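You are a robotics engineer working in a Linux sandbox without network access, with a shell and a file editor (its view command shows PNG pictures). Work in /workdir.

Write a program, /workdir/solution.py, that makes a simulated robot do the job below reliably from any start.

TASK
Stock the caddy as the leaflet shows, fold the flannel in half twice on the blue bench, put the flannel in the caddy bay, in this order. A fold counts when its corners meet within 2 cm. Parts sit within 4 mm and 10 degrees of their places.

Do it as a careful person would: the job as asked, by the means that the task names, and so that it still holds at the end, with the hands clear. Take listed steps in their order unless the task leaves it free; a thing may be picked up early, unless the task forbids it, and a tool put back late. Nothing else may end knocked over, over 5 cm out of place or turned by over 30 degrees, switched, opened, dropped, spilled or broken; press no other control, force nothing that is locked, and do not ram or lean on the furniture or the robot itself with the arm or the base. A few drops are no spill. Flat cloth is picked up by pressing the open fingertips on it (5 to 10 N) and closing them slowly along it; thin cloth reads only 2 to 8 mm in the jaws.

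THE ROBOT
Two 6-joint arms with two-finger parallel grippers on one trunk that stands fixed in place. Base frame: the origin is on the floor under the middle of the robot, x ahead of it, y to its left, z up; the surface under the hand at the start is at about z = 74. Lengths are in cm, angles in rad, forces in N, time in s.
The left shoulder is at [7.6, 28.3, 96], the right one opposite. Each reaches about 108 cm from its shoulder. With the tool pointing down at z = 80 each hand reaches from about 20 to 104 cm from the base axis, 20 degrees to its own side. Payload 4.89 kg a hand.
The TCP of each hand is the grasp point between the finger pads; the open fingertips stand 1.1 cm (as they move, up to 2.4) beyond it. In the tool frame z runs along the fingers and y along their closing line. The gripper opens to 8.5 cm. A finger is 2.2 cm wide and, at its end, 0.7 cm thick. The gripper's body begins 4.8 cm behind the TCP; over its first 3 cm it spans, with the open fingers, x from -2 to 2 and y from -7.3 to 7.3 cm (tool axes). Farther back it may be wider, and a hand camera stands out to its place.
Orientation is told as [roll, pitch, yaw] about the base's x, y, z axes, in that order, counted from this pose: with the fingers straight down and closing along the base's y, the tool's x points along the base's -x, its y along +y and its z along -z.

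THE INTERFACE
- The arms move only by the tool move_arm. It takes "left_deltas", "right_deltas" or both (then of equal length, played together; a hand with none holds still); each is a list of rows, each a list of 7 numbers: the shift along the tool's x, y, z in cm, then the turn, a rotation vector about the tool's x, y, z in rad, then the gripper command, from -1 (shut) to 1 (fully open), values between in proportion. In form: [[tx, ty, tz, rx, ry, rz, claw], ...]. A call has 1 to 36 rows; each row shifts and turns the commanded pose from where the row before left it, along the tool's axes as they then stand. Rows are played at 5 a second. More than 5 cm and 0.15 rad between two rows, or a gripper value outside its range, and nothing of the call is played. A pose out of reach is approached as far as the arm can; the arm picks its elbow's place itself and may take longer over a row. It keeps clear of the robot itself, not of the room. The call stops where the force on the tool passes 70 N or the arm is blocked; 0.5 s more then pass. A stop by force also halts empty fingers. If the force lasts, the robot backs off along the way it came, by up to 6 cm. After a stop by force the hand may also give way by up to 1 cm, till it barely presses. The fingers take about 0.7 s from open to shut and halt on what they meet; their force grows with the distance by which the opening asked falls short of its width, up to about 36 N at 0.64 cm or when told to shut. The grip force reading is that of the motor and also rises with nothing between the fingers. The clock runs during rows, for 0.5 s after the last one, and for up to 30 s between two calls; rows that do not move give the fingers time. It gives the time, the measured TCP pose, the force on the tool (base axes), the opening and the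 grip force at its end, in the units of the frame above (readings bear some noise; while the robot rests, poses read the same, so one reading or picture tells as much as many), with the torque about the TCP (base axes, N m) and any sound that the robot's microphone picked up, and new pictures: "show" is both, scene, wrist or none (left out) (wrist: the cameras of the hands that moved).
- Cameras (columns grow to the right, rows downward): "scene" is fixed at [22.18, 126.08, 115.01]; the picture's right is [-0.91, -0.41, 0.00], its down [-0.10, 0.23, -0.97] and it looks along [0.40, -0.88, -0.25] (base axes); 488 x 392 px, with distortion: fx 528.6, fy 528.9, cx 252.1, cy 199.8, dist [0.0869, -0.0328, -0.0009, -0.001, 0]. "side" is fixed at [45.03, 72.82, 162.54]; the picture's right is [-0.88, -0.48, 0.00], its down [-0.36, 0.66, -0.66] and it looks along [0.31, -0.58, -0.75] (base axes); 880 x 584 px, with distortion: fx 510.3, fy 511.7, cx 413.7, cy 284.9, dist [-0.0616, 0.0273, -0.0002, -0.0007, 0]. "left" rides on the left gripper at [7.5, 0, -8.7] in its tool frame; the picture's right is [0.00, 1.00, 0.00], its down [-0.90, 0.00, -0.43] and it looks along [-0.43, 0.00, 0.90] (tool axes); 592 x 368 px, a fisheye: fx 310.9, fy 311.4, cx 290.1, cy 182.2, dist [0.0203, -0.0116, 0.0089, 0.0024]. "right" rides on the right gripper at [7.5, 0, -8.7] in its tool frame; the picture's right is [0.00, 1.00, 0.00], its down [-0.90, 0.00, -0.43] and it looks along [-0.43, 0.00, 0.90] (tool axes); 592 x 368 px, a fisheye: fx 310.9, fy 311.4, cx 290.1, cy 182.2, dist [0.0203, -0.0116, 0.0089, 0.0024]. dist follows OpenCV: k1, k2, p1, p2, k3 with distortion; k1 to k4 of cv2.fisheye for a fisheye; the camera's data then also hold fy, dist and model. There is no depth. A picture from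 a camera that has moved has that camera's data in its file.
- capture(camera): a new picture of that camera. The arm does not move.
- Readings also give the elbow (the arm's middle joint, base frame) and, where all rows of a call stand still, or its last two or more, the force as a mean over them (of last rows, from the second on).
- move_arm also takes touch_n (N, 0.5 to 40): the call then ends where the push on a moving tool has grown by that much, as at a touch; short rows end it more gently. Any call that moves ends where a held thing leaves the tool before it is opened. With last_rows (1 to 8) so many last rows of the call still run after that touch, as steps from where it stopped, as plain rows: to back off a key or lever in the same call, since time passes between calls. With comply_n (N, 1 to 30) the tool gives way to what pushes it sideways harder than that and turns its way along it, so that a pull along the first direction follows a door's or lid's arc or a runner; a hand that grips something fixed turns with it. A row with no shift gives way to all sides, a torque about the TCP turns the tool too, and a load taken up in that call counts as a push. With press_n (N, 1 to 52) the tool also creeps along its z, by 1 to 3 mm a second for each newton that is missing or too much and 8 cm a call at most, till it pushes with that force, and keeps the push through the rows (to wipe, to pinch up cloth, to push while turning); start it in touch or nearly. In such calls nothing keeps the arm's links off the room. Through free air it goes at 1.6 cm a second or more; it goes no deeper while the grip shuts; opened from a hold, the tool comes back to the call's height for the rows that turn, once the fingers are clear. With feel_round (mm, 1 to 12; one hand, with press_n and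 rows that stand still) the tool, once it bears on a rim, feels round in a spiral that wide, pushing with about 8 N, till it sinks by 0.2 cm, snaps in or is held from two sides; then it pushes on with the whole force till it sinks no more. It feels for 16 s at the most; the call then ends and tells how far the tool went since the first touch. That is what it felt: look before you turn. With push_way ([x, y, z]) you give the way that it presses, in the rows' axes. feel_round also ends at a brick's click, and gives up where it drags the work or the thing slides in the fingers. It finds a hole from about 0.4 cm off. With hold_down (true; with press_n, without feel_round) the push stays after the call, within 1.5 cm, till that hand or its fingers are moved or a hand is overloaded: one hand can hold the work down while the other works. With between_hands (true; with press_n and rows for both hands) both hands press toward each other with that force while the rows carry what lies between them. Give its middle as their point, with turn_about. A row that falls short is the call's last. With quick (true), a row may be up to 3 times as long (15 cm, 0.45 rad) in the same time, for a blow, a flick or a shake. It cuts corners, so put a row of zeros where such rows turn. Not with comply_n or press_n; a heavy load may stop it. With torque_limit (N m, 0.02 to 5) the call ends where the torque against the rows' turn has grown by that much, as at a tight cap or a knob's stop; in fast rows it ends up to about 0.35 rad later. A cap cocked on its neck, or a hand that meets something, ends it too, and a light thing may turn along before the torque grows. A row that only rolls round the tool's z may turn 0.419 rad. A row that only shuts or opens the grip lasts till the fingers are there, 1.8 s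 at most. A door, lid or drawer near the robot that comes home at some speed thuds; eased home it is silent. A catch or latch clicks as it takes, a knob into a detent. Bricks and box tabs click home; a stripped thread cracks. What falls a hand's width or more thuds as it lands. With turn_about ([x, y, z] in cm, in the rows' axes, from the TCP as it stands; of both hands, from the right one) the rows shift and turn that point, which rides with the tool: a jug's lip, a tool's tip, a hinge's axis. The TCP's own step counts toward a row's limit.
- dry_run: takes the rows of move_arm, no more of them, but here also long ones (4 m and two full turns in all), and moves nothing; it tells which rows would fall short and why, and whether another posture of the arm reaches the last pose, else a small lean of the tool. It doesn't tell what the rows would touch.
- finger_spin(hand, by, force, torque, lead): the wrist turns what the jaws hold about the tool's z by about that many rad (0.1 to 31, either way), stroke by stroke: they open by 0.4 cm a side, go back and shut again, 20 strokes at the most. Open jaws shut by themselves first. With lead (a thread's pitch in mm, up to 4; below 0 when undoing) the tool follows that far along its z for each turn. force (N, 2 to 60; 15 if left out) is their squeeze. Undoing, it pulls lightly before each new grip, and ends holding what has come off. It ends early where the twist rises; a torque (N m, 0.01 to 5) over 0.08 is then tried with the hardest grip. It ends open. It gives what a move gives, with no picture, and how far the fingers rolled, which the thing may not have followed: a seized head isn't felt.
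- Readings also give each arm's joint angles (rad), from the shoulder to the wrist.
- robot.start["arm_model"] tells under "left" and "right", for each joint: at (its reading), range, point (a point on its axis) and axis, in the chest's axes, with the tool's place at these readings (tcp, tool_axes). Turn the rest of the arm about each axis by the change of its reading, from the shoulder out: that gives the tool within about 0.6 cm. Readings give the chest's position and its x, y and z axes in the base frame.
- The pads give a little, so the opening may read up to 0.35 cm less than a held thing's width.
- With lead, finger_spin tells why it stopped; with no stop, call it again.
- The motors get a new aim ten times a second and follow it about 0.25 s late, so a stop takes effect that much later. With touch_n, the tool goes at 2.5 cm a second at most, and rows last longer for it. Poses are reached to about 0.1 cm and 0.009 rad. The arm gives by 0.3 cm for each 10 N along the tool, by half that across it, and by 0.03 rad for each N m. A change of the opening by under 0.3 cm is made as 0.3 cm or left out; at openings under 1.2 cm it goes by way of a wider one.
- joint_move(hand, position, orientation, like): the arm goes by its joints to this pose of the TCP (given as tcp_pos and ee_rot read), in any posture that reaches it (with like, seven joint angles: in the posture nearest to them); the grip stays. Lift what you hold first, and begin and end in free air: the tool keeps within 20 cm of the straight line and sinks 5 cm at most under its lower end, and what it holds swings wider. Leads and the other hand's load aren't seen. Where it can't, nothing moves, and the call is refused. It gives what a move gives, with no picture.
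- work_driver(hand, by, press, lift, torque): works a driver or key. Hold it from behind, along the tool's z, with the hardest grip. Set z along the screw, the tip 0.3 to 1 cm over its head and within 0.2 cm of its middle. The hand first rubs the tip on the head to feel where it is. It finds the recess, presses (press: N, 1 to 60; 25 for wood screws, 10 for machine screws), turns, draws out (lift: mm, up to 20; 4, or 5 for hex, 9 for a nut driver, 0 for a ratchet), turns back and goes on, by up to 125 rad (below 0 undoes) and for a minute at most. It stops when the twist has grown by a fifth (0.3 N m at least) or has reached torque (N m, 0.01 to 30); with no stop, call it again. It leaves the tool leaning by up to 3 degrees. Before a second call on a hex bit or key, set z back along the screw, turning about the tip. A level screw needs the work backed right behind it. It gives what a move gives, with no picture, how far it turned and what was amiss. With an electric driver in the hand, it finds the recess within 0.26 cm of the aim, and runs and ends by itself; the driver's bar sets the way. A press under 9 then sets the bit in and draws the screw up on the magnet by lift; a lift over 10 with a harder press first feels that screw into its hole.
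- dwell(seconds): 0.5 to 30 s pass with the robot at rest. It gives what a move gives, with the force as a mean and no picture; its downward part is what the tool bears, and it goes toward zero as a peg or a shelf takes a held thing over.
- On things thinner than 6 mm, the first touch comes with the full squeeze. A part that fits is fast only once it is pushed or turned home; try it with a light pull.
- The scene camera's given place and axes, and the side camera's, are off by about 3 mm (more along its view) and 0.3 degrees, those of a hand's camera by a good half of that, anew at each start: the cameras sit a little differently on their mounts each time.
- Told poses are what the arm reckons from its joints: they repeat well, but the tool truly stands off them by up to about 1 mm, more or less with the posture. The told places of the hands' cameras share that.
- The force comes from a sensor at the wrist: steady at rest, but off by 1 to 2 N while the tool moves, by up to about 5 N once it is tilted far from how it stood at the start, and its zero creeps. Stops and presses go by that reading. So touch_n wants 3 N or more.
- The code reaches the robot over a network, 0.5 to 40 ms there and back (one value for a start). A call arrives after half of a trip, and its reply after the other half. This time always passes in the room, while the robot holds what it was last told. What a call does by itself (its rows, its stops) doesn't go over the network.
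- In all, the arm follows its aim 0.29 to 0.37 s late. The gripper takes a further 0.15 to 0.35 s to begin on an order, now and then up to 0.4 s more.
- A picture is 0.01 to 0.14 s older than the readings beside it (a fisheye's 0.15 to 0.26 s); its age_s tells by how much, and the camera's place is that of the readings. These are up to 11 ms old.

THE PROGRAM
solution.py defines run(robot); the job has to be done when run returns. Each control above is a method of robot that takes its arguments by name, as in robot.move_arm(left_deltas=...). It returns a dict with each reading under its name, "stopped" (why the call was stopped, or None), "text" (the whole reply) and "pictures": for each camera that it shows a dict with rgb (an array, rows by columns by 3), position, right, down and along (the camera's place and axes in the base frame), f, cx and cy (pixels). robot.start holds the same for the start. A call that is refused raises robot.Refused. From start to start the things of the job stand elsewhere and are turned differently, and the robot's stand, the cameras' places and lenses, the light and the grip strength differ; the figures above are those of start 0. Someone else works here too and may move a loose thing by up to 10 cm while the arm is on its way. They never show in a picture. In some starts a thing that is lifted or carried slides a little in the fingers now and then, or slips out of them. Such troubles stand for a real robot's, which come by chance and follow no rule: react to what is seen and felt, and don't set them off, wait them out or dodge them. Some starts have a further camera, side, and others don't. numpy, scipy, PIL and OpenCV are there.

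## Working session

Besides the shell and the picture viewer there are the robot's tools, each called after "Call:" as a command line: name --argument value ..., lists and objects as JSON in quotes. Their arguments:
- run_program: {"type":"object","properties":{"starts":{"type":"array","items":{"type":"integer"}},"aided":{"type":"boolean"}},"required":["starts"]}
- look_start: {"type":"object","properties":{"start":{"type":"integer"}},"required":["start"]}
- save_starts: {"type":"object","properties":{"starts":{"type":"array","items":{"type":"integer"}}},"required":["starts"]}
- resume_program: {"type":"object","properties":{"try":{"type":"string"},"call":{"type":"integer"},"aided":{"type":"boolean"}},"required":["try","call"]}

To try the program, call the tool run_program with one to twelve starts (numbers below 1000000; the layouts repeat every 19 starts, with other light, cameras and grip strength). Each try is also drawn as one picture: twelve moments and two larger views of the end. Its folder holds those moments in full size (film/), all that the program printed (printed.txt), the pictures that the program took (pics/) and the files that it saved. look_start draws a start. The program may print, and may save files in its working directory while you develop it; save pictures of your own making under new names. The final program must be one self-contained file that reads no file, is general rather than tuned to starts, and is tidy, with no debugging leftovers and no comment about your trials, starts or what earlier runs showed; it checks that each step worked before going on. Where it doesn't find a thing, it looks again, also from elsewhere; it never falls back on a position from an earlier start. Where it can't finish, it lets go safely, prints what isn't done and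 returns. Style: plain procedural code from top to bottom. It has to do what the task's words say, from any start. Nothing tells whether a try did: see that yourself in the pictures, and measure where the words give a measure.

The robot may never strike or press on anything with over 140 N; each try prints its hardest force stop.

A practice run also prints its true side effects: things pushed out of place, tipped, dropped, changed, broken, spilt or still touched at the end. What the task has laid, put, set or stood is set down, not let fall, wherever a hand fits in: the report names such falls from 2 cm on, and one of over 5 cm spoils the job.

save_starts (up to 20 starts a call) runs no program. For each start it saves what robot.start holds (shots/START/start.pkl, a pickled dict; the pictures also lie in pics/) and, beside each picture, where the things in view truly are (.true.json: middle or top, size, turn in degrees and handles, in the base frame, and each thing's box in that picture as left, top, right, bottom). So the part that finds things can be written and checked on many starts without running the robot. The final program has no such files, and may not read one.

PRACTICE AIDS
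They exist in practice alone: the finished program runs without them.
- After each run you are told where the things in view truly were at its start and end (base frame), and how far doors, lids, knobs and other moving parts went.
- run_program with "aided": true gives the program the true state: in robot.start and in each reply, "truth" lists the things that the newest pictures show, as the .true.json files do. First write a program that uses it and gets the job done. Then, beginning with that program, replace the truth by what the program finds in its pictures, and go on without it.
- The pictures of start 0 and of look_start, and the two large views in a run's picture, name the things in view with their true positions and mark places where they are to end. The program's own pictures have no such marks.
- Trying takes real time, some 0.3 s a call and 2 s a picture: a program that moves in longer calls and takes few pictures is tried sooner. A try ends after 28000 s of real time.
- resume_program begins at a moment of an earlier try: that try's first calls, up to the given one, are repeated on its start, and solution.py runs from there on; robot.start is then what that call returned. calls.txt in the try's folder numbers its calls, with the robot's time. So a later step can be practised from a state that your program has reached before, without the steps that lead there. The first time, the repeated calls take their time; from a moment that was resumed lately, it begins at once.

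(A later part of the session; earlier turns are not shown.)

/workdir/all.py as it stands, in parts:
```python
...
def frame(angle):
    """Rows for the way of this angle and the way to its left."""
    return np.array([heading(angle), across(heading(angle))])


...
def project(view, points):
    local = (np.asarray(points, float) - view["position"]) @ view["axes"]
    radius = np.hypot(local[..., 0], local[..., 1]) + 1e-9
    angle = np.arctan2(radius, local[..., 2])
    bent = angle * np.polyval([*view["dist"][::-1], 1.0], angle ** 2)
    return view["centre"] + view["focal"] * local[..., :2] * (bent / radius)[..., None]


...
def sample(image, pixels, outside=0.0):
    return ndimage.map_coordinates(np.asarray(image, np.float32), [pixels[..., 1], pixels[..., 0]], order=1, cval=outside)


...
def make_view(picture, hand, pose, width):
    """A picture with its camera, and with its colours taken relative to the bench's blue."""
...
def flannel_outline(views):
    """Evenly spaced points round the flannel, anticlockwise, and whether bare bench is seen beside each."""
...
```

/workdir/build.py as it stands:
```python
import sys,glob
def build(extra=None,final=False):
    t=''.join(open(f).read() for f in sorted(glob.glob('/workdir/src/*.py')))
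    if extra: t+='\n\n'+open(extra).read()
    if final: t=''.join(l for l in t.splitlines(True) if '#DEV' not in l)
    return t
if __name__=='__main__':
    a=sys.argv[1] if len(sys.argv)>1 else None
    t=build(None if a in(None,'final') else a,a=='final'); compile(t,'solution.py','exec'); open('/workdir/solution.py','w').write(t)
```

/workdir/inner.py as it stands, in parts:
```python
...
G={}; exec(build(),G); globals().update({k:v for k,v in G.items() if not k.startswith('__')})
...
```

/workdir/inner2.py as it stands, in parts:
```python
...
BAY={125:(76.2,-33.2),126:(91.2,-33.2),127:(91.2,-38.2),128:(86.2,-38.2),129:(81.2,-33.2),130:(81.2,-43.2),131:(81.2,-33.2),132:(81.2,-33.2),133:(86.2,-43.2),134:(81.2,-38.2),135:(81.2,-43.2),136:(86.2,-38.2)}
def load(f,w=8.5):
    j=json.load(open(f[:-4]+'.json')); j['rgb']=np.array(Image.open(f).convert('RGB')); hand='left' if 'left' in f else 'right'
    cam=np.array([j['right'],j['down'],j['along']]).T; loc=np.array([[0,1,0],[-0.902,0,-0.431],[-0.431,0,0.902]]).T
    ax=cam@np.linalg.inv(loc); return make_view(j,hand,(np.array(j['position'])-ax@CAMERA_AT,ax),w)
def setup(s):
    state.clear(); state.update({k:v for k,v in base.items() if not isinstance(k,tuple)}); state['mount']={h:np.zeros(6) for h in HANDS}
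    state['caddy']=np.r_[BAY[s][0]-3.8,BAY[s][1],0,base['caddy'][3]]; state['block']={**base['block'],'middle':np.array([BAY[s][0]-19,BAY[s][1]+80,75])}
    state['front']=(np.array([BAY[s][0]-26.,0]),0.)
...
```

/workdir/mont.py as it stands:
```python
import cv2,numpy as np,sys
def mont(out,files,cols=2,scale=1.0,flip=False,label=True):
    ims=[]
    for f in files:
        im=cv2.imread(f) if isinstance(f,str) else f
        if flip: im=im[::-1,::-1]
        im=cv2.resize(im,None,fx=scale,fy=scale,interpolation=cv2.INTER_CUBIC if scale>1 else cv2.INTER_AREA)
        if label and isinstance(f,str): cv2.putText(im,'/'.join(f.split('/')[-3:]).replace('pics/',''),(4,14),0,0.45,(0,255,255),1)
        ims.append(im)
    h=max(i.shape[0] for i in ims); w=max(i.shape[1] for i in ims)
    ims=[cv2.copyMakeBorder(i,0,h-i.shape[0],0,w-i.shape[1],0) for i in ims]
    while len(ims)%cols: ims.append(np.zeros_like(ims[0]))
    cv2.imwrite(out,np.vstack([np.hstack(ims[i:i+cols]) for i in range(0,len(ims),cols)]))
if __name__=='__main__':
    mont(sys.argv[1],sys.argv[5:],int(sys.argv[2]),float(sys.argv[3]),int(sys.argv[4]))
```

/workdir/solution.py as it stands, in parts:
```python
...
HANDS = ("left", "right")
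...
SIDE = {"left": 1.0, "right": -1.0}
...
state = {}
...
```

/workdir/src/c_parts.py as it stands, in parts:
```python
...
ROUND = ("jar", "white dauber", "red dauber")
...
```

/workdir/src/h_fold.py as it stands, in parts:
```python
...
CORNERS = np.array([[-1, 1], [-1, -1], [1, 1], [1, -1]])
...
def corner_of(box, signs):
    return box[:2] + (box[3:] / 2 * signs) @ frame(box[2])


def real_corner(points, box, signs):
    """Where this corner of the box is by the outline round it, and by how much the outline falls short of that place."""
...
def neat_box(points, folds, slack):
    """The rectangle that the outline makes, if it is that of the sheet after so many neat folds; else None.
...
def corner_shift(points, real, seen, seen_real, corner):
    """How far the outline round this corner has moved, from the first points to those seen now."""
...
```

View /workdir/v/a.png

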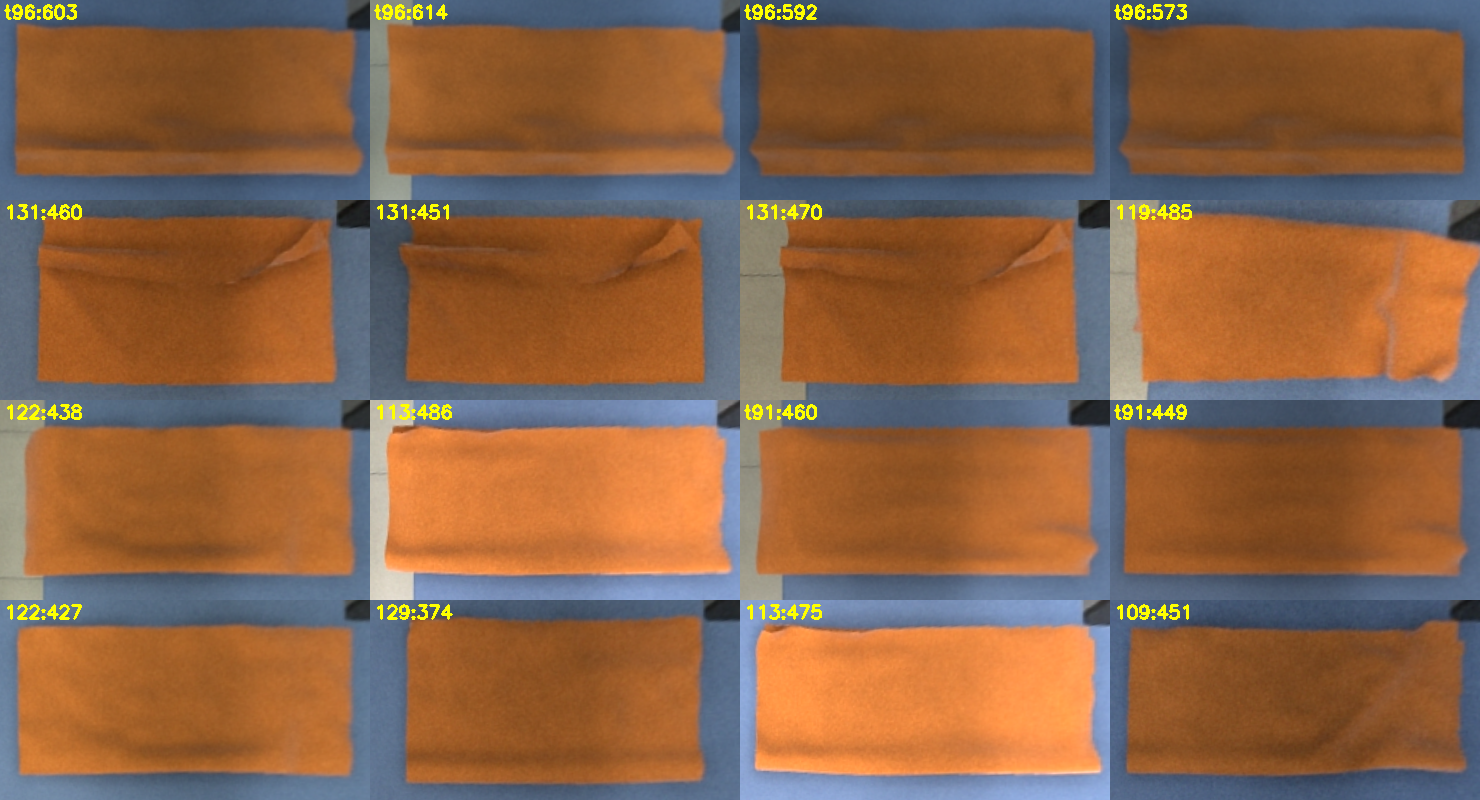

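```bash
cd /workdir && python3 an4.py 2>&1 | cut -c1-200 | head -24; for d in runs/054_*; do echo $d; grep -E "\] (bites|shift|flip draw)" $d/log.txt | cut -c1-170 | tail -6; done
```

```text
054_start117  flat z [ 0.1  0.1  0.1  1.1] | f1 [ 0.1  0.2 -0.7 -1.0] sw [ 0.1  0.1 -0.6 -0.6] z [ 0.1  0.4  1.7  0.4]
      w1 [ 0.0  0.1 -0.1 -0.1] w2 [ 0.0  0.1  0.1 -0.2] z [ 0.1  0.3  0.4  1.2] 1.1 | sw w1 [-0.1  0.0 -0.1  0.1] w2 [-0.1  0.1  0.1 -0.1] z [ 0.1  0.2  0.4  0.8] 0.7 0.8
054_start118  flat z [ 0.5  0.1  0.7  1.7] | f1 [-0.6  0.1 -0.4  0.4] sw [-0.5  0.3 -0.4  0.4] z [ 0.1  0.4  0.3  0.3]
      w1 [ 0.4 -0.2 -0.4  0.1] w2 [ 0.2  0.2  0.3 -0.7] z [ 0.1  0.5  0.7  0.7] 1.1 | sw w1 [-0.6 -1.0  0.2  1.4] w2 [-0.5 -0.5  0.8  0.2] z [ 0.1  0.2  0.6  0.1] 2.5 2.4
054_start119  flat z [ 0.5  1.7  1.0  1.4] | f1 [-0.7 -1.7  0.2 -0.1] sw [ 0.4 -0.8  5.3 -3.1] z [ 0.5  0.3  0.1  0.9]
      w1 [  3.5   3.9   2.8 -10.1] w2 [ 3.1  2.6  1.1 -6.7] z [ 0.3  0.1  2.3  2.3] 16.9 | sw w1 [ -9.6 -18.0  10.0  17.7] w2 [-16.1  11.0   4.2   0.8] z [ 0.1  0.1  1.4  0.1] 37.2 43.7
054_start120  flat z [ 0.6  1.7  0.1  1.7] | f1 [-0.1 -1.1  0.0 -0.2] sw [-0.3 -0.5 -0.1 -0.1] z [ 0.1  0.3  1.6  1.7]
      w1 [-0.1 -0.4  0.1  0.4] w2 [ 0.4  0.2 -0.1 -0.6] z [ 0.1  0.3  0.1  0.1] 1.1 | sw w1 [-1.0 -1.2  0.9  1.4] w2 [-0.1 -0.3  0.3  0.1] z [ 0.1  0.3  0.1  0.1] 2.6 2.5
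054_start121  flat z [ 0.1  0.1  0.1  0.1] | f1 [-0.8 -0.3 -0.3 -0.7] sw [-0.8 -0.1 -0.3 -0.7] z [ 0.1  1.8  1.4  0.1]
      w1 [ 0.1 -0.0  0.1 -0.1] w2 [ 0.1  0.2  0.1 -0.2] z [ 0.1  0.8  1.0  2.3] 2.2 | sw w1 [-1.6 -1.5  1.4  1.8] w2 [-0.8 -0.7  0.8  0.8] z [ 0.1  0.2  0.1  1.0] 3.9 3.5
054_start122  flat z [ 0.1  0.3  0.7  0.7] | f1 [ 0.1  0.5  0.2 -0.3] sw [ 0.1  0.5  0.2 -0.1] z [ 0.1  0.2  0.3  0.1]
      w1 [ 0.1  0.1 -0.2 -0.0] w2 [-0.4 -0.1  0.7 -0.2] z [ 0.1  0.3  0.9  0.8] 1.4 | sw w1 [-0.7 -0.7  0.3  1.1] w2 [-0.8 -0.5  1.0  0.5] z [ 0.1  0.2  0.4  0.5] 2.3 2.2
054_start123  flat z [ 0.8  0.1  0.1  1.8] | f1 [-0.4 -0.5  0.4  0.7] sw [ 0.0 -0.2  0.3  0.6] z [ 0.1  1.7  1.0  0.7]
      w1 [-0.0  0.3 -0.0 -0.2] w2 [ 0.0 -0.2  0.6 -0.6] z [ 0.1  0.8  1.1  1.0] 1.2 | sw w1 [-0.1  0.2 -0.1  0.1] w2 [ 0.0 -0.2  0.6 -0.4] z [ 0.1  0.6  0.8  0.9] 1.0 1.1
054_start124  flat z [ 0.1  0.5  0.6  1.2] | f1 [ 0.1  0.2  0.1 -0.6] sw [ 0.1  0.2  0.5 -0.4] z [ 0.1  0.2  1.3  0.5]
      w1 [-0.1 -0.0  0.2 -0.0] w2 [-0.3 -0.1  0.4  0.0] z [ 0.1  0.2  0.6  0.8] 0.9 | sw w1 [-0.4 -0.3  0.4  0.5] w2 [-0.6 -0.4  0.5  0.5] z [ 0.1  0.3  0.2  0.4] 1.5 1.5
Traceback (most recent call last):
  File "/workdir/an4.py", line 14, in <module>
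    ev=parse(d)
  File "/workdir/an4.py", line 5, in parse
    for l in open(d+'/log.txt'):
             ~~~~^^^^^^^^^^^^^^
FileNotFoundError: [Errno 2] No such file or directory: 'runs/055_start125/log.txt'
runs/054_start117
[676|397|1182] bites [2.29 2.28] spots [59.57  5.66] [59.56 -3.12] ends [87.83  5.66] [87.85 -3.12] aside -0.01
[676|397|1182] flip draw 0 pitch 0.0
[681|400|1190] shift [91.17  9.26] [ 0.29 -0.03] 157 157
[681|400|1190] shift [91.18 -5.4 ] [ 0.09 -0.05] 160 160
[696|409|1243] shift [91.17  9.26] [-0.35  0.06] 161 161
[696|410|1245] shift [91.18 -5.4 ] [-0.28  0.03] 159 159
runs/054_start118
[766|448|1364] bites [2.52 2.51] spots [49.52  3.07] [49.51 -5.07] ends [77.32  2.87] [77.32 -5.28] aside -0.19
[766|448|1364] flip draw 0 pitch -0.3
[771|451|1369] shift [80.85  6.53] [-0.1   0.17] 158 158
[771|451|1369] shift [80.84 -7.55] [0.3  0.08] 162 162
[786|460|1413] shift [80.85  6.53] [-0.38 -0.01] 160 160
[786|461|1414] shift [80.84 -7.55] [-0.4  -0.07] 162 162
runs/054_start119
[1243|676|2420] bites [2.39 2.51] spots [49.37  8.66] [49.35 -1.94] ends [73.16  8.41] [72.91 -2.19] aside 0.05
[1243|676|2420] flip draw 0 pitch -0.3
[1248|679|2426] shift [76.51 10.49] [0.34 0.38] 159 159
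[1248|679|2426] shift [76.3  -5.93] [0.18 0.2 ] 162 162
[1263|688|2470] shift [76.51 10.49] [-1.07 -0.02] 165 165
[1263|689|2471] shift [76.3  -5.93] [-1.04 -0.07] 158 158
runs/054_start120
[926|517|1676] bites [2.38 2.35] spots [54.59  1.9 ] [54.58 -6.42] ends [82.24  2.27] [82.29 -6.04] aside 0.29
[926|517|1676] flip draw 0 pitch -0.2
[931|520|1683] shift [85.66  5.77] [ 0.05 -0.1 ] 158 158
[931|520|1683] shift [85.7  -8.62] [0.41 0.03] 165 165
[948|529|1723] shift [85.66  5.77] [-0.41 -0.06] 158 158
[948|530|1725] shift [85.7  -8.62] [-0.47 -0.12] 165 165
runs/054_start121
[1119|616|2073] bites [2.3  2.24] spots [59.58  3.07] [59.57 -7.73] ends [83.5   3.09] [83.61 -7.71] aside -0.10
[1119|616|2073] flip draw 1 pitch -0.2
[1123|619|2078] shift [86.79  5.45] [ 0.1 -0.1] 161 161
[1123|619|2079] shift [ 86.88 -11.22] [0.05 0.24] 161 161
[1138|628|2125] shift [85.79  5.45] [-0.07  0.3 ] 159 159
[1138|629|2127] shift [ 85.88 -11.23] [0.1  0.29] 160 160
runs/054_start122
[767|438|1346] bites [2.31 2.36] spots [59.58  6.71] [59.58 -2.22] ends [87.2   6.54] [87.09 -2.39] aside -0.00
[767|438|1346] flip draw 0 pitch 0.0
[772|441|1352] shift [90.69  8.62] [-0.04 -0.05] 161 161
[772|441|1352] shift [90.6  -5.97] [0.29 0.09] 159 159
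[789|450|1393] shift [90.69  8.62] [-0.23  0.23] 160 160
[789|451|1394] shift [90.6  -5.97] [-0.22  0.2 ] 161 161
runs/054_start123
[896|505|1697] bites [2.32 2.32] spots [54.64  7.65] [54.62 -3.43] ends [78.71  7.88] [78.7  -3.21] aside 0.26
[896|505|1697] flip draw 0 pitch -0.3
[901|508|1704] shift [82.01  9.79] [ 0.11 -0.02] 162 162
[901|508|1704] shift [81.99 -6.78] [0.21 0.18] 158 158
[916|517|1750] shift [82.01  9.79] [-0.26  0.06] 161 161
[916|518|1752] shift [81.99 -6.78] [-0.2   0.02] 157 157
runs/054_start124
[1023|623|1715] bites [2.17 2.16] spots [64.44  4.91] [64.41 -4.15] ends [92.51  4.71] [92.5  -4.34] aside -0.15
[1023|623|1715] flip draw 2 pitch 0.1
[1028|626|1723] shift [95.81  8.19] [ 0.27 -0.29] 159 159
[1028|626|1723] shift [95.78 -6.34] [ 0.17 -0.04] 160 160
[1043|635|1763] shift [93.81  8.19] [-0.26 -0.12] 158 158
[1043|636|1765] shift [93.78 -6.33] [-0.36 -0.1 ] 161 161
```

```bash
cd /workdir && cat > rep.py <<'E'
exec(open('inner2.py').read().split("if __name__")[0])
G['log']=lambda *a:None
ims=[]
for s in BAY:
    fs=sorted(glob.glob(f'runs/055_start{s}/pics/*.png')); b=[os.path.basename(f) for f in fs]
    i=max(i for i in range(1,len(fs)) if all('right' in b[i-k] for k in range(3)))
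    setup(s); pts,real=flannel_outline([load(fs[i-13]),load(fs[i-12])])
    mid,sz,deg=cv2.minAreaRect(pts.astype(np.float32)); state['front']=(np.array([pts[:,0].min()+2.5,0]),0.)
    box=neat_box(pts,1,1.3); ax=frame(box[2])
    cs={(e,h):ax@(real_corner(pts,box,np.array([e,SIDE[h]]))[0]-box[:2]) for e in(-1,1) for h in HANDS}
    bl={(e,h):real_corner(pts,box,np.array([e,SIDE[h]]))[1] for e in(-1,1) for h in HANDS}
    sh=[];s0=[]
    for k,h in enumerate(HANDS):
        o=flannel_outline([load(fs[i-11+k],0.)]); n=flannel_outline([load(fs[i-9+k],0.3)]); c=corner_of(box,[1,SIDE[h]])
        best=None
        s0.append(corner_shift(pts,True,*o,c))
        for draw in range(0,8):
            try: best=(corner_shift(o[0]-draw*ax[0],o[1],*n,c-draw*ax[0]),draw); break
            except Trouble: pass
        sh.append(best)
    p2,_=flannel_outline([load(fs[i-7]),load(fs[i-6])]); state['front']=(np.array([0,0]),0.); b2=neat_box(p2,2,1.3)
    l=(p2-b2[:2])@frame(b2[2]).T
    wid=[np.ptp(l[np.abs(l[:,0]-x)<0.5,1]) for x in (-b2[3]/2+3,0,b2[3]/2-3)]
    l=(pts-box[:2])@ax.T; w0=[np.ptp(l[np.abs(l[:,0]-x)<0.5,1]) for x in (-box[3]/2+4,0,box[3]/2-3)]
    print(s,'box',box.round(2),'aside L %.2f R %.2f'%tuple(cs[1,h][1]-cs[-1,h][1] for h in HANDS),'blunt',np.round(list(bl.values()),1),'ref',np.round(s0,1).tolist(),'shift',[(np.round(x[0],1).tolist(),x[1]) for x in sh],'| w0',np.round(w0,1),'w2',np.round(wid,1),'len %.1f'%b2[3])
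E
python3 rep.py
```

```text
125 box [63.87 -0.55  0.   33.9  14.51] aside L -0.06 R 0.53 blunt [-0.1  0.1 -0.1  0. ] ref [[-0.0, 0.2], [0.7, 0.0]] shift [([-0.3, 0.2], 0), ([-0.3, 0.0], 0)] | w0 [14.6 14.6 15.1] w2 [15.1 15.3 15.5] len 16.7
126 box [78.78  0.98 -0.01 33.9  14.55] aside L 0.07 R 0.33 blunt [ 0.3  0.1  0.3 -0.2] ref [[0.2, -0.1], [0.3, 0.2]] shift [([-2.1, 0.2], 0), ([-2.0, 0.3], 0)] | w0 [14.7 14.6 14.6] w2 [14.7 14.6 14.9] len 16.7
127 box [77.08  1.63 -0.   29.9  16.54] aside L -0.26 R 0.09 blunt [-0.   0.7 -0.   0.2] ref [[0.3, 0.4], [0.3, 0.5]] shift [([-1.2, -0.1], 0), ([-1.3, -0.2], 0)] | w0 [16.8 16.6 16.3] w2 [16.9 16.5 16.8] len 14.5
128 box [71.86 -0.5   0.   29.9  16.33] aside L -0.72 R 0.00 blunt [-0.   0.2  0.3  0.2] ref [[0.3, 0.1], [0.2, -0.2]] shift [([-1.0, -0.1], 0), ([-1.1, -0.1], 0)] | w0 [16.5 16.4 16.1] w2 [16.4 16.4 16.4] len 14.8
129 box [66.94 -2.55 -0.   29.9  16.44] aside L -0.45 R 0.09 blunt [ 0.3  0.4  0.1 -0.4] ref [[0.1, 0.2], [0.6, 0.3]] shift [([-0.3, 0.0], 0), ([-0.3, -0.1], 0)] | w0 [16.6 16.4 16.4] w2 [16.8 16.8 16.8] len 14.5
130 box [68.81  0.48 -0.01 33.9  14.42] aside L -0.21 R 0.16 blunt [0.4 0.3 0.3 0.4] ref [[0.1, -0.0], [0.3, 0.0]] shift [([-0.3, 0.1], 0), ([-0.3, 0.1], 0)] | w0 [14.5 14.5 14.1] w2 [14.6 14.6 14.6] len 16.8
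131 box [66.53 -0.6   0.   29.9  16.49] aside L -0.20 R 0.07 blunt [0.3 0.2 0.  0.1] ref [[0.5, 0.2], [0.3, 0.0]] shift [([-0.3, -0.0], 0), ([-0.2, -0.0], 0)] | w0 [16.5 16.7 16.4] w2 [16.7 16.7 16.6] len 14.5
132 box [68.56  1.48  0.   33.9  14.33] aside L -0.24 R 0.06 blunt [0.3 0.  0.1 0.2] ref [[0.1, -0.4], [0.3, -0.3]] shift [([-0.1, 0.0], 0), ([-0.1, 0.1], 0)] | w0 [14.7 14.5 14.1] w2 [14.8 14.7 14.5] len 16.7
133 box [73.52  1.24 -0.   33.9  14.53] aside L 0.03 R -0.07 blunt [ 0.1  0.4  0.1 -0.3] ref [[0.2, 0.2], [0.8, 0.3]] shift [([-0.4, -0.1], 0), ([-0.5, -0.1], 0)] | w0 [14.5 14.6 15. ] w2 [15.  14.9 14.8] len 16.5
134 box [68.13  3.06 -0.01 33.9  14.44] aside L -0.18 R 0.11 blunt [ 0.1 -0.2  0.1 -0. ] ref [[0.5, 0.2], [0.3, -0.1]] shift [([-0.4, -0.2], 0), ([-0.5, -0.2], 0)] | w0 [13.9 14.6 14.4] w2 [14.6 14.6 14.5] len 16.4
135 box [66.93  0.57 -0.   29.9  16.38] aside L -0.02 R 0.00 blunt [0.3 0.2 0.2 0.4] ref [[-0.0, 0.2], [0.1, 0.0]] shift [([-0.7, 0.5], 0), ([-0.5, 0.4], 0)] | w0 [16.4 16.4 16.2] w2 [16.6 16.4 16.4] len 14.8
136 box [73.68 -1.16 -0.   33.9  14.55] aside L -0.09 R 0.46 blunt [ 0.3  0.3  0.3 -0. ] ref [[0.4, 0.4], [0.6, 0.2]] shift [([-0.3, 0.1], 0), ([-0.3, 0.0], 0)] | w0 [14.7 14.5 14.3] w2 [14.8 14.6 14.6] len 17.0
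```

```bash
cd /workdir && cat > cor.py <<'E'
exec(open('inner.py').read().split("def add")[0])
out=[]
for d in sorted(glob.glob('runs/04[59]_*')+glob.glob('runs/05[34]_*')):
    L=open(d+'/log.txt').read().splitlines(); c=None; looks=[]
    for l in L:
        m=re.search(r'\|(\d+)\|\d+\] +look',l)
        if m: looks.append(int(m.group(1)))
        m=re.search(r'FT overview (\[\[.*?\]\]) open',l)
        if m: c=np.array(eval(m.group(1)))
        m=re.search(r'\|(\d+)\|\d+\] ROUND \d+ folds (\d)',l)
        if m: n,folds,lk=int(m.group(1)),int(m.group(2)),looks[-2:]
        if '] bites' in l:
            state.clear(); state.update(pickle.load(open(f'{d}/s{n:04d}.pkl','rb')))
            vs=[make_view(*pickle.load(open(f'{d}/v{k:04d}.pkl','rb'))[:4]) for k in lk]
            points,real=flannel_outline(vs); box=neat_box(points,folds,1.3)
            if box is not None: out.append((d[-3:]+':'+str(n),folds,points,box,c))
pickle.dump(out,open('/tmp/cor.pkl','wb')); print(len(out))
E
python3 cor.py; cat > cor2.py <<'E'
exec(open('inner.py').read().split("def add")[0])
def est(points,box,signs,mid=5.5,half=2.5):
    depths = box[3:] / 2 - (points - box[:2]) @ frame(box[2]).T * signs
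    beside = (depths < 2.0) & (np.abs(depths[:, ::-1] - mid) < half)
    apex = np.array([np.median(depth[near]) if near.any() else 0.0 for depth, near in zip(depths.T, beside.T)])
    short = (depths - apex).sum(1) / math.sqrt(2)
    tip = depths[short < short.min() + 0.08].mean(0) - 0.1
    return apex,tip,short.min()
R=[]
for name,folds,points,box,c in pickle.load(open('/tmp/cor.pkl','rb')):
    l=(c[:,:2]-box[:2])@frame(box[2]).T
    for signs in CORNERS:
        t=box[3:]/2-l*signs; k=np.nonzero((t<4).all(1))[0]
        if len(k)==0: continue
        a,tip,s=est(points,box,signs); a2=est(points,box,signs,3.5,1.5)[0]
        R.append(np.r_[folds,signs[0],t[k].mean(0),np.abs(c[k,2]-74.2).max(),a,tip,s,a2,t[k].min(0)])
R=np.array(R)
for folds in (0,1):
  for end in (-1,1):
    for lab,sel in (('flat',R[:,4]<0.5),('curl',R[:,4]>=0.5)):
      for lab2,sel2 in (('sharp',R[:,9]<0.1),('blunt',R[:,9]>=0.1)):
        m=(R[:,0]==folds)&(R[:,1]==end)&sel&sel2
        if m.sum()<3: continue
        r=R[m]; f=lambda e:'%s±%s'%(np.median(e,0).round(2),e.std(0).round(2))
        print(folds,end,lab,lab2,m.sum(),'line',f(r[:,5:7]-r[:,2:4]),'near',f(r[:,10:12]-r[:,2:4]),'tip',f(r[:,7:9]-r[:,2:4]),'tip-line',f(r[:,7:9]-r[:,5:7]))
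E
python3 cor2.py
```

```text
69
0 -1 flat sharp 3 line [-0.07 -0.72]±[0.41 0.29] near [-0.34 -0.83]±[0.32 0.32] tip [-0.6  -0.97]±[0.19 0.03] tip-line [-0.15 -0.26]±[0.38 0.32]
0 -1 flat blunt 3 line [-0.17 -0.81]±[0.68 0.45] near [-0.39 -0.78]±[0.67 0.49] tip [-0.24 -0.59]±[0.35 0.54] tip-line [-0.07  0.24]±[0.33 0.13]
0 -1 curl sharp 21 line [ 0.29 -0.14]±[0.37 0.31] near [ 0.01 -0.17]±[0.37 0.32] tip [0.06 0.02]±[0.32 0.49] tip-line [-0.33 -0.07]±[0.33 0.36]
0 -1 curl blunt 43 line [-0.18 -0.14]±[0.53 0.6 ] near [-0.25 -0.15]±[0.53 0.51] tip [0.05 0.04]±[0.3  0.52] tip-line [0.21 0.21]±[0.45 0.32]
0 1 flat blunt 31 line [-0.26 -0.18]±[0.42 0.43] near [-0.22 -0.13]±[0.43 0.46] tip [0.11 0.08]±[0.27 0.35] tip-line [0.32 0.24]±[0.33 0.27]
0 1 curl sharp 12 line [-0.42 -0.02]±[0.25 0.27] near [-0.48 -0.04]±[0.27 0.3 ] tip [-0.44 -0.12]±[0.24 0.2 ] tip-line [-0.08 -0.09]±[0.16 0.2 ]
0 1 curl blunt 25 line [-0.66 -0.13]±[0.52 0.49] near [-0.69 -0.14]±[0.49 0.48] tip [-0.5  -0.02]±[0.33 0.36] tip-line [0.23 0.1 ]±[0.34 0.23]
1 -1 curl sharp 15 line [-0.18 -0.1 ]±[0.49 0.39] near [-0.1 -0.2]±[0.52 0.35] tip [-0.3  -0.44]±[0.46 0.39] tip-line [-0.07 -0.11]±[0.15 0.31]
1 -1 curl blunt 16 line [-0.48 -0.05]±[0.36 0.43] near [-0.48 -0.08]±[0.34 0.43] tip [-0.06 -0.05]±[0.41 0.43] tip-line [ 0.21 -0.02]±[0.26 0.2 ]
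1 1 flat blunt 18 line [-0.18 -0.28]±[0.34 0.32] near [-0.17 -0.17]±[0.33 0.31] tip [0.03 0.04]±[0.3  0.26] tip-line [0.21 0.19]±[0.27 0.18]
1 1 curl sharp 4 line [-0.11  0.15]±[0.17 0.23] near [-0.11 -0.  ]±[0.17 0.33] tip [-0.53 -0.01]±[0.23 0.43] tip-line [-0.36 -0.15]±[0.36 0.35]
1 1 curl blunt 10 line [-0.33 -0.43]±[0.2  0.28] near [-0.43 -0.41]±[0.18 0.25] tip [-0.38  0.02]±[0.2  0.32] tip-line [-0.07  0.32]±[0.28 0.25]
```

```bash
cd /workdir && cat > rep2.py <<'E'
exec(open('inner2.py').read().split("if __name__")[0])
from mont import mont
ims=[]
for s in (125,126,133,136):
    fs=sorted(glob.glob(f'runs/055_start{s}/pics/*.png')); b=[os.path.basename(f) for f in fs]
    i=max(i for i in range(1,len(fs)) if all('right' in b[i-k] for k in range(3)))
    setup(s); vs=[load(fs[i-13]),load(fs[i-12])]; pts,real=flannel_outline(vs)
    state['front']=(np.array([pts[:,0].min()+2.5,0]),0.); box=neat_box(pts,1,1.3)
    u,v=np.meshgrid(np.arange(-19,19,0.08),np.arange(-10,10,0.08)); P=np.dstack([box[:2]+np.stack([u,v],-1)@frame(box[2]),np.full(u.shape,74.1)])
    for w in (vs[1],load(fs[i-11],0),load(fs[i-10],0),load(fs[i-6])):
        px=project(w,P); im=np.ascontiguousarray(np.clip(1.25*np.dstack([sample(w['rgb'][...,k],px) for k in (2,1,0)]),0,255).astype(np.uint8))
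        q=((pts-box[:2])@frame(box[2]).T+[19,10])/0.08; cv2.polylines(im,[np.round(q).astype(np.int32)],True,(0,255,0),1)
        for sg in CORNERS:
            r=((real_corner(pts,box,sg)[0]-box[:2])@frame(box[2]).T+[19,10])/0.08; cv2.circle(im,tuple(int(x) for x in r),3,(255,255,255),1)
        cv2.putText(im,str(s),(4,18),0,0.6,(0,255,255),2); ims.append(im)
mont('v/a.png',ims,4,1.0)
E
python3 rep2.py
```

```text
(no output)
```

View /workdir/v/a.png

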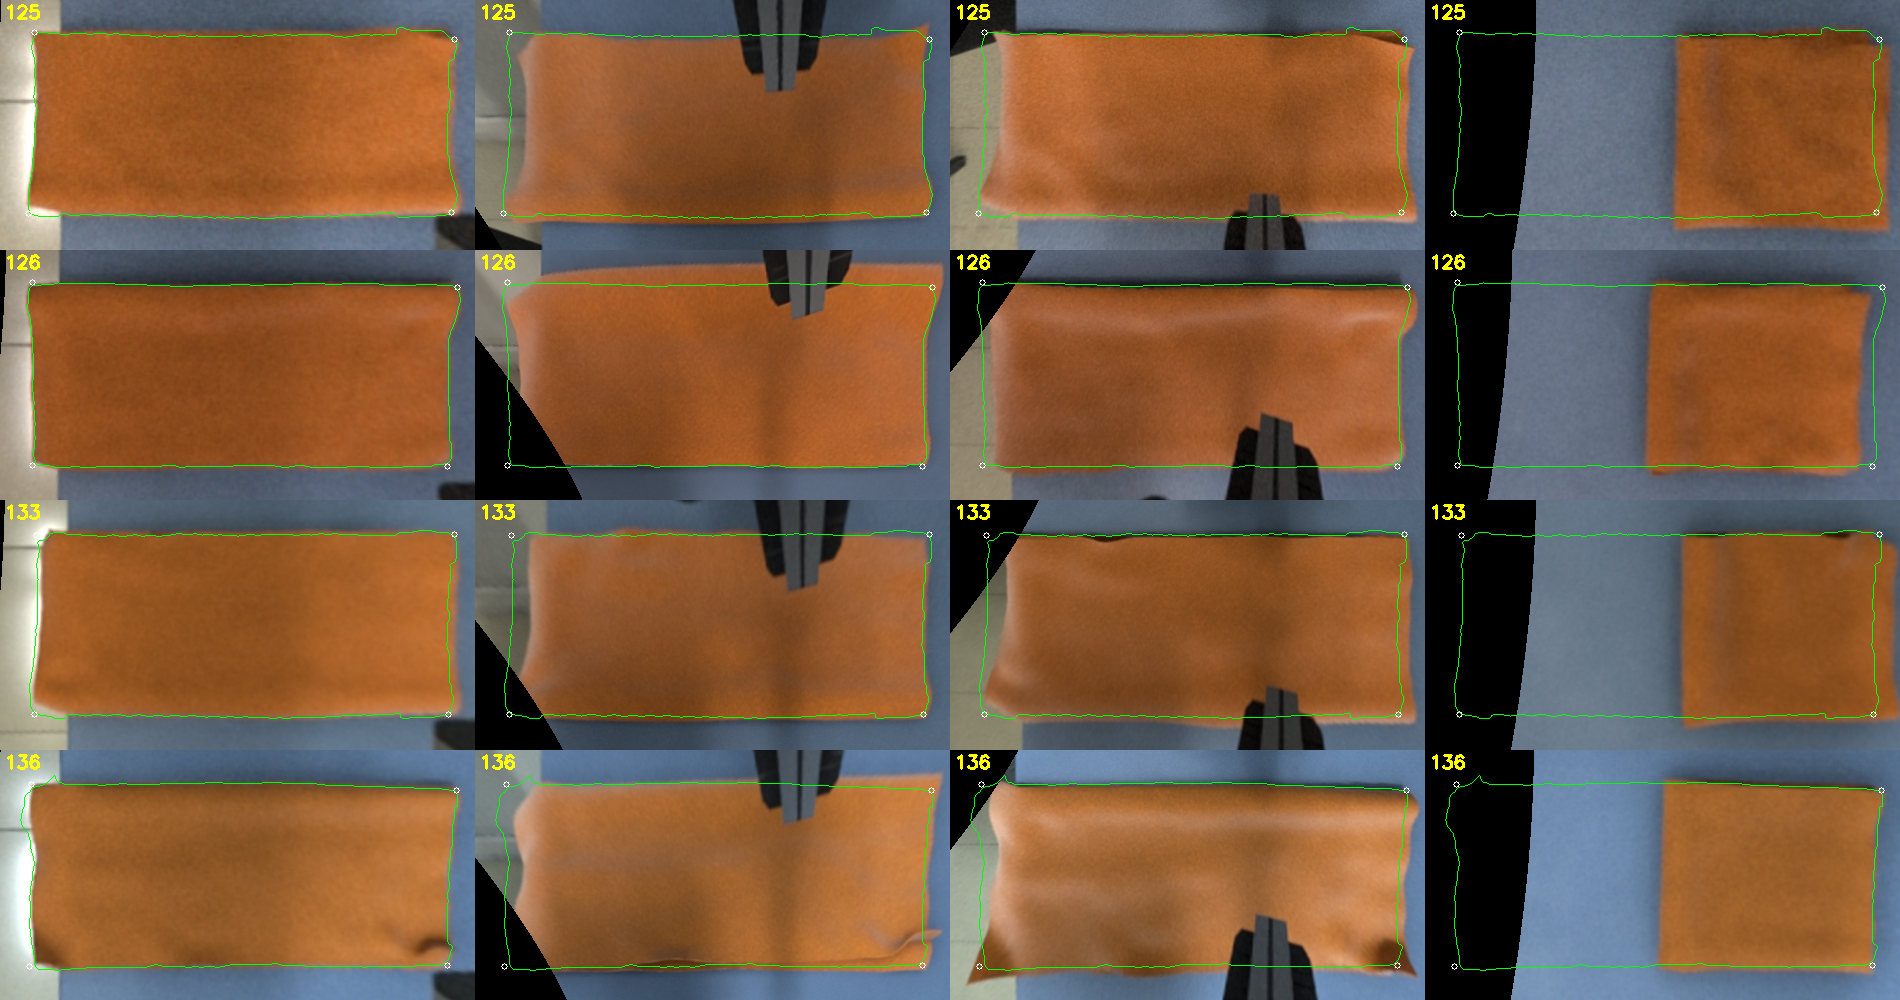

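```bash
cd /workdir && cat > an6.py <<'E'
import sys,re,glob,os,numpy as np
np.set_printoptions(precision=1,suppress=True,linewidth=220,sign=' ',floatmode='fixed')
def dmax(c): return np.linalg.norm(c[:,None]-c,axis=-1).max()
for d in sorted(glob.glob('runs/'+(sys.argv[1] if len(sys.argv)>1 else '05[3-9]')+'_*')):
    if not os.path.exists(d+'/log.txt'): continue
    ev=[]
    for l in open(d+'/log.txt'):
        m=re.search(r'\|(\d+)\|\d+\] FT (\w+) (\[\[.*?\]\]) open (\S+)',l)
        if m: c=np.array(eval(m.group(3))); c[:,2]-=74; ev.append((m.group(2),c))
        m=re.search(r'\] bay .*bite (\S+)',l)
        if m: bite=m.group(1)
    tags=[e[0] for e in ev]
    if 'inbay' not in tags: continue
    i=tags.index('inbay'); ov=[k for k in range(i) if tags[k]=='overview']
    a,b=ev[ov[-2]][1],ev[ov[-1]][1]; g=ev[ov[-1]+1][1]; laid=ev[i-3][1]; e=ev[-1][1]
    L=np.argsort(b[:,2]+a[:,2])
    def f(x,way,z=0):
        y=x[L]; w=np.array(way)/np.linalg.norm(way); r=y[:,:2]-y[:,:2].mean(0); return 'out%s z%s %.1f'%(r@w,y[:,2]-z,dmax(x))
    print(d[4:],bite,'| flat',f(a,(-1,0)),'| over',f(b,(-1,0)),'| grip',f(g,(-1,0)),'| end',f(e,(-1,1),0.5))
E
python3 an6.py
```

```text
/053_start109 2.5 | flat out[ 0.7 -0.2 -0.7  0.4] z[ 0.0  0.0  0.1  0.0] 2.7 | over out[ 0.6 -0.2 -0.8  0.5] z[ 0.0  0.0 -0.1  0.1] 2.8 | grip out[ 0.5 -0.2 -0.7  0.5] z[ 3.3  2.5  1.9  3.6] 3.2 | end out[ 0.6 -0.2 -0.7  0.3] z[ 0.6  0.4  0.1  0.6] 2.8
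/053_start110 3.5 | flat out[-0.2 -0.1  0.4 -0.1] z[-0.4 -0.4 -0.2  1.1] 2.3 | over out[-0.1 -0.1  0.4 -0.0] z[-0.8 -0.8 -0.5  0.9] 2.5 | grip out[-0.1 -0.0  0.2 -0.0] z[ 2.8  3.0  3.6  3.3] 1.9 | end out[ 0.1  0.1  0.3 -0.5] z[ 0.3  0.2  0.6  1.1] 2.4
/053_start111 3.7 | flat out[ 0.2 -0.8 -0.8  1.3] z[-2.0 -1.3 -1.1 -1.1] 2.3 | over out[ 0.4 -0.8 -0.8  1.1] z[-1.0 -0.5 -0.4  0.2] 2.2 | grip out[ 0.5 -0.6 -0.6  0.7] z[ 3.7  2.6  2.7  4.8] 2.6 | end out[ 0.6 -0.5 -0.7  0.7] z[ 0.2  0.1  0.2  1.3] 1.9
/053_start112 3.3 | flat out[ 0.2 -0.7 -0.5  0.8] z[-0.3  0.0  0.0  0.4] 1.9 | over out[ 0.2 -0.7 -0.4  1.0] z[-1.0 -0.9 -0.5 -0.2] 2.1 | grip out[ 0.2 -0.5 -0.4  0.6] z[ 3.5  2.4  2.6  3.8] 2.0 | end out[ 0.3 -0.2 -0.4  0.3] z[ 0.3  0.1  0.2  0.7] 1.2
/053_start113 2.6 | flat out[ 0.2  0.5 -0.3 -0.5] z[-0.5 -0.3 -0.1 -0.1] 1.9 | over out[ 0.2  0.5 -0.2 -0.5] z[-0.8 -1.0 -0.6 -0.5] 1.8 | grip out[ 0.3  0.3 -0.2 -0.5] z[ 3.8  3.6  2.8  2.4] 2.5 | end out[ 0.2  0.3 -0.2 -0.3] z[ 0.1  0.5  0.1  0.1] 1.8
/053_start114 3.9 | flat out[ 0.3  0.6 -0.5 -0.3] z[-4.8 -4.3 -3.6 -3.1] 4.5 | over out[ 1.1  0.3 -0.4 -0.8] z[-0.9 -1.2 -0.9 -0.5] 3.9 | grip out[ 0.6  0.9 -0.4 -0.9] z[ 4.3  3.5  3.2  2.6] 4.4 | end out[ 0.8  0.2 -0.3 -0.8] z[ 0.2  0.5  0.1  0.1] 3.7
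/053_start115 4.0 | flat out[-0.4  1.0  0.8 -1.2] z[-3.4 -3.0 -2.9 -1.8] 2.5 | over out[ 0.1  0.9  0.5 -1.7] z[-1.7 -0.9 -0.7 -0.7] 2.6 | grip out[-0.2  0.8  0.6 -1.1] z[ 3.0  4.0  4.2  2.1] 2.7 | end out[ 0.5  0.8  0.3 -1.6] z[ 0.3  1.0  0.9  0.2] 2.5
/053_start116 3.2 | flat out[ 0.9  1.0 -0.8 -0.9] z[-0.3  0.0  0.1  0.2] 2.1 | over out[ 0.9  0.9 -0.9 -1.0] z[-0.5 -0.3 -0.1  0.0] 2.1 | grip out[ 0.7  0.9 -0.9 -0.8] z[ 3.7  3.9  2.0  2.2] 2.7 | end out[ 1.0  0.6 -0.7 -0.9] z[ 0.1  0.3  0.1  0.3] 2.0
/054_start117 3.0 | flat out[-0.1  0.1 -0.0  0.1] z[ 0.1  0.2  0.4  0.8] 0.8 | over out[-0.6  0.1  0.0  0.5] z[-1.8 -1.2 -1.0 -0.1] 2.0 | grip out[-1.2  0.3  0.4  0.4] z[ 1.5  3.2  3.6  3.8] 2.9 | end out[-1.0  0.4  0.4  0.2] z[ 0.1  1.1  1.3  1.4] 1.9
/054_start118 3.3 | flat out[ 1.2 -0.7 -1.0  0.7] z[ 0.1  0.1  0.2  0.6] 2.4 | over out[ 1.0 -0.8 -1.0  0.8] z[-0.3 -0.1  0.1  0.2] 2.4 | grip out[ 1.0 -0.7 -0.8  0.5] z[ 3.8  2.1  2.1  3.5] 2.8 | end out[ 0.6 -0.4 -0.9  0.7] z[ 0.2  0.1  0.2  0.4] 2.0
/054_start119 3.7 | flat out[ 0.1  0.1 -0.2 -0.1] z[ 0.1  0.3  1.1  1.3] 1.4 | over out[ 0.0  0.0 -0.1  0.1] z[-1.0 -0.8  0.9  1.1] 2.1 | grip out[-0.0 -0.0  0.1 -0.0] z[ 3.3  3.5  3.9  3.6] 1.3 | end out[ 0.2  0.2 -0.5 -0.0] z[ 0.1  0.2  1.1  1.3] 1.5
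/054_start120 2.6 | flat out[ 1.1  0.9 -0.8 -1.1] z[ 0.1  0.1  0.1  0.3] 2.5 | over out[ 0.7  0.7 -0.6 -0.9] z[-1.0 -0.8  0.0  0.2] 2.3 | grip out[ 1.0  0.6 -0.8 -0.8] z[ 3.6  3.0  1.5  1.6] 3.2 | end out[ 0.7  0.7 -0.5 -0.9] z[ 0.1  0.1  0.1  0.3] 2.3
/054_start121 2.7 | flat out[-0.3  0.3 -0.2  0.1] z[ 0.1  0.3  0.6  1.3] 1.3 | over out[-0.7  0.4 -0.0  0.4] z[-1.3 -0.3  0.1  0.9] 2.5 | grip out[-0.4  0.3 -0.1  0.3] z[ 2.5  3.5  3.0  3.7] 1.4 | end out[-0.2  0.3 -0.1  0.1] z[ 0.1  0.5  0.6  1.3] 1.2
/054_start122 3.1 | flat out[-1.1  0.8 -0.9  1.1] z[ 0.1  0.3  0.3  0.5] 2.2 | over out[-1.0  0.9 -0.9  1.1] z[ 0.0  0.1  0.1  0.3] 2.1 | grip out[-0.8  0.6 -0.6  0.9] z[ 1.7  3.5  2.1  4.0] 2.9 | end out[-0.8  0.8 -0.8  0.8] z[ 0.1  1.0  0.2  1.0] 1.9
/054_start123 3.5 | flat out[-0.0 -0.0 -0.2  0.4] z[ 0.1  0.7  0.8  0.8] 1.1 | over out[-0.2  0.0 -0.2  0.4] z[-0.7  0.2  0.3  0.3] 1.3 | grip out[-0.2 -0.1  0.0  0.1] z[ 3.1  3.3  3.7  3.7] 0.9 | end out[ 0.2 -0.0 -0.3  0.2] z[ 0.1  0.8  0.8  1.0] 1.1
/054_start124 3.2 | flat out[-0.7  0.6 -0.5  0.7] z[ 0.1  0.1  0.3  0.3] 1.5 | over out[-0.7  0.6 -0.5  0.7] z[-0.3 -0.2 -0.2  0.1] 1.5 | grip out[-0.6  0.6 -0.4  0.4] z[ 2.2  3.9  2.6  3.6] 2.2 | end out[-0.5  0.4 -0.4  0.5] z[ 0.1  0.4  0.2  0.6] 1.3
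```

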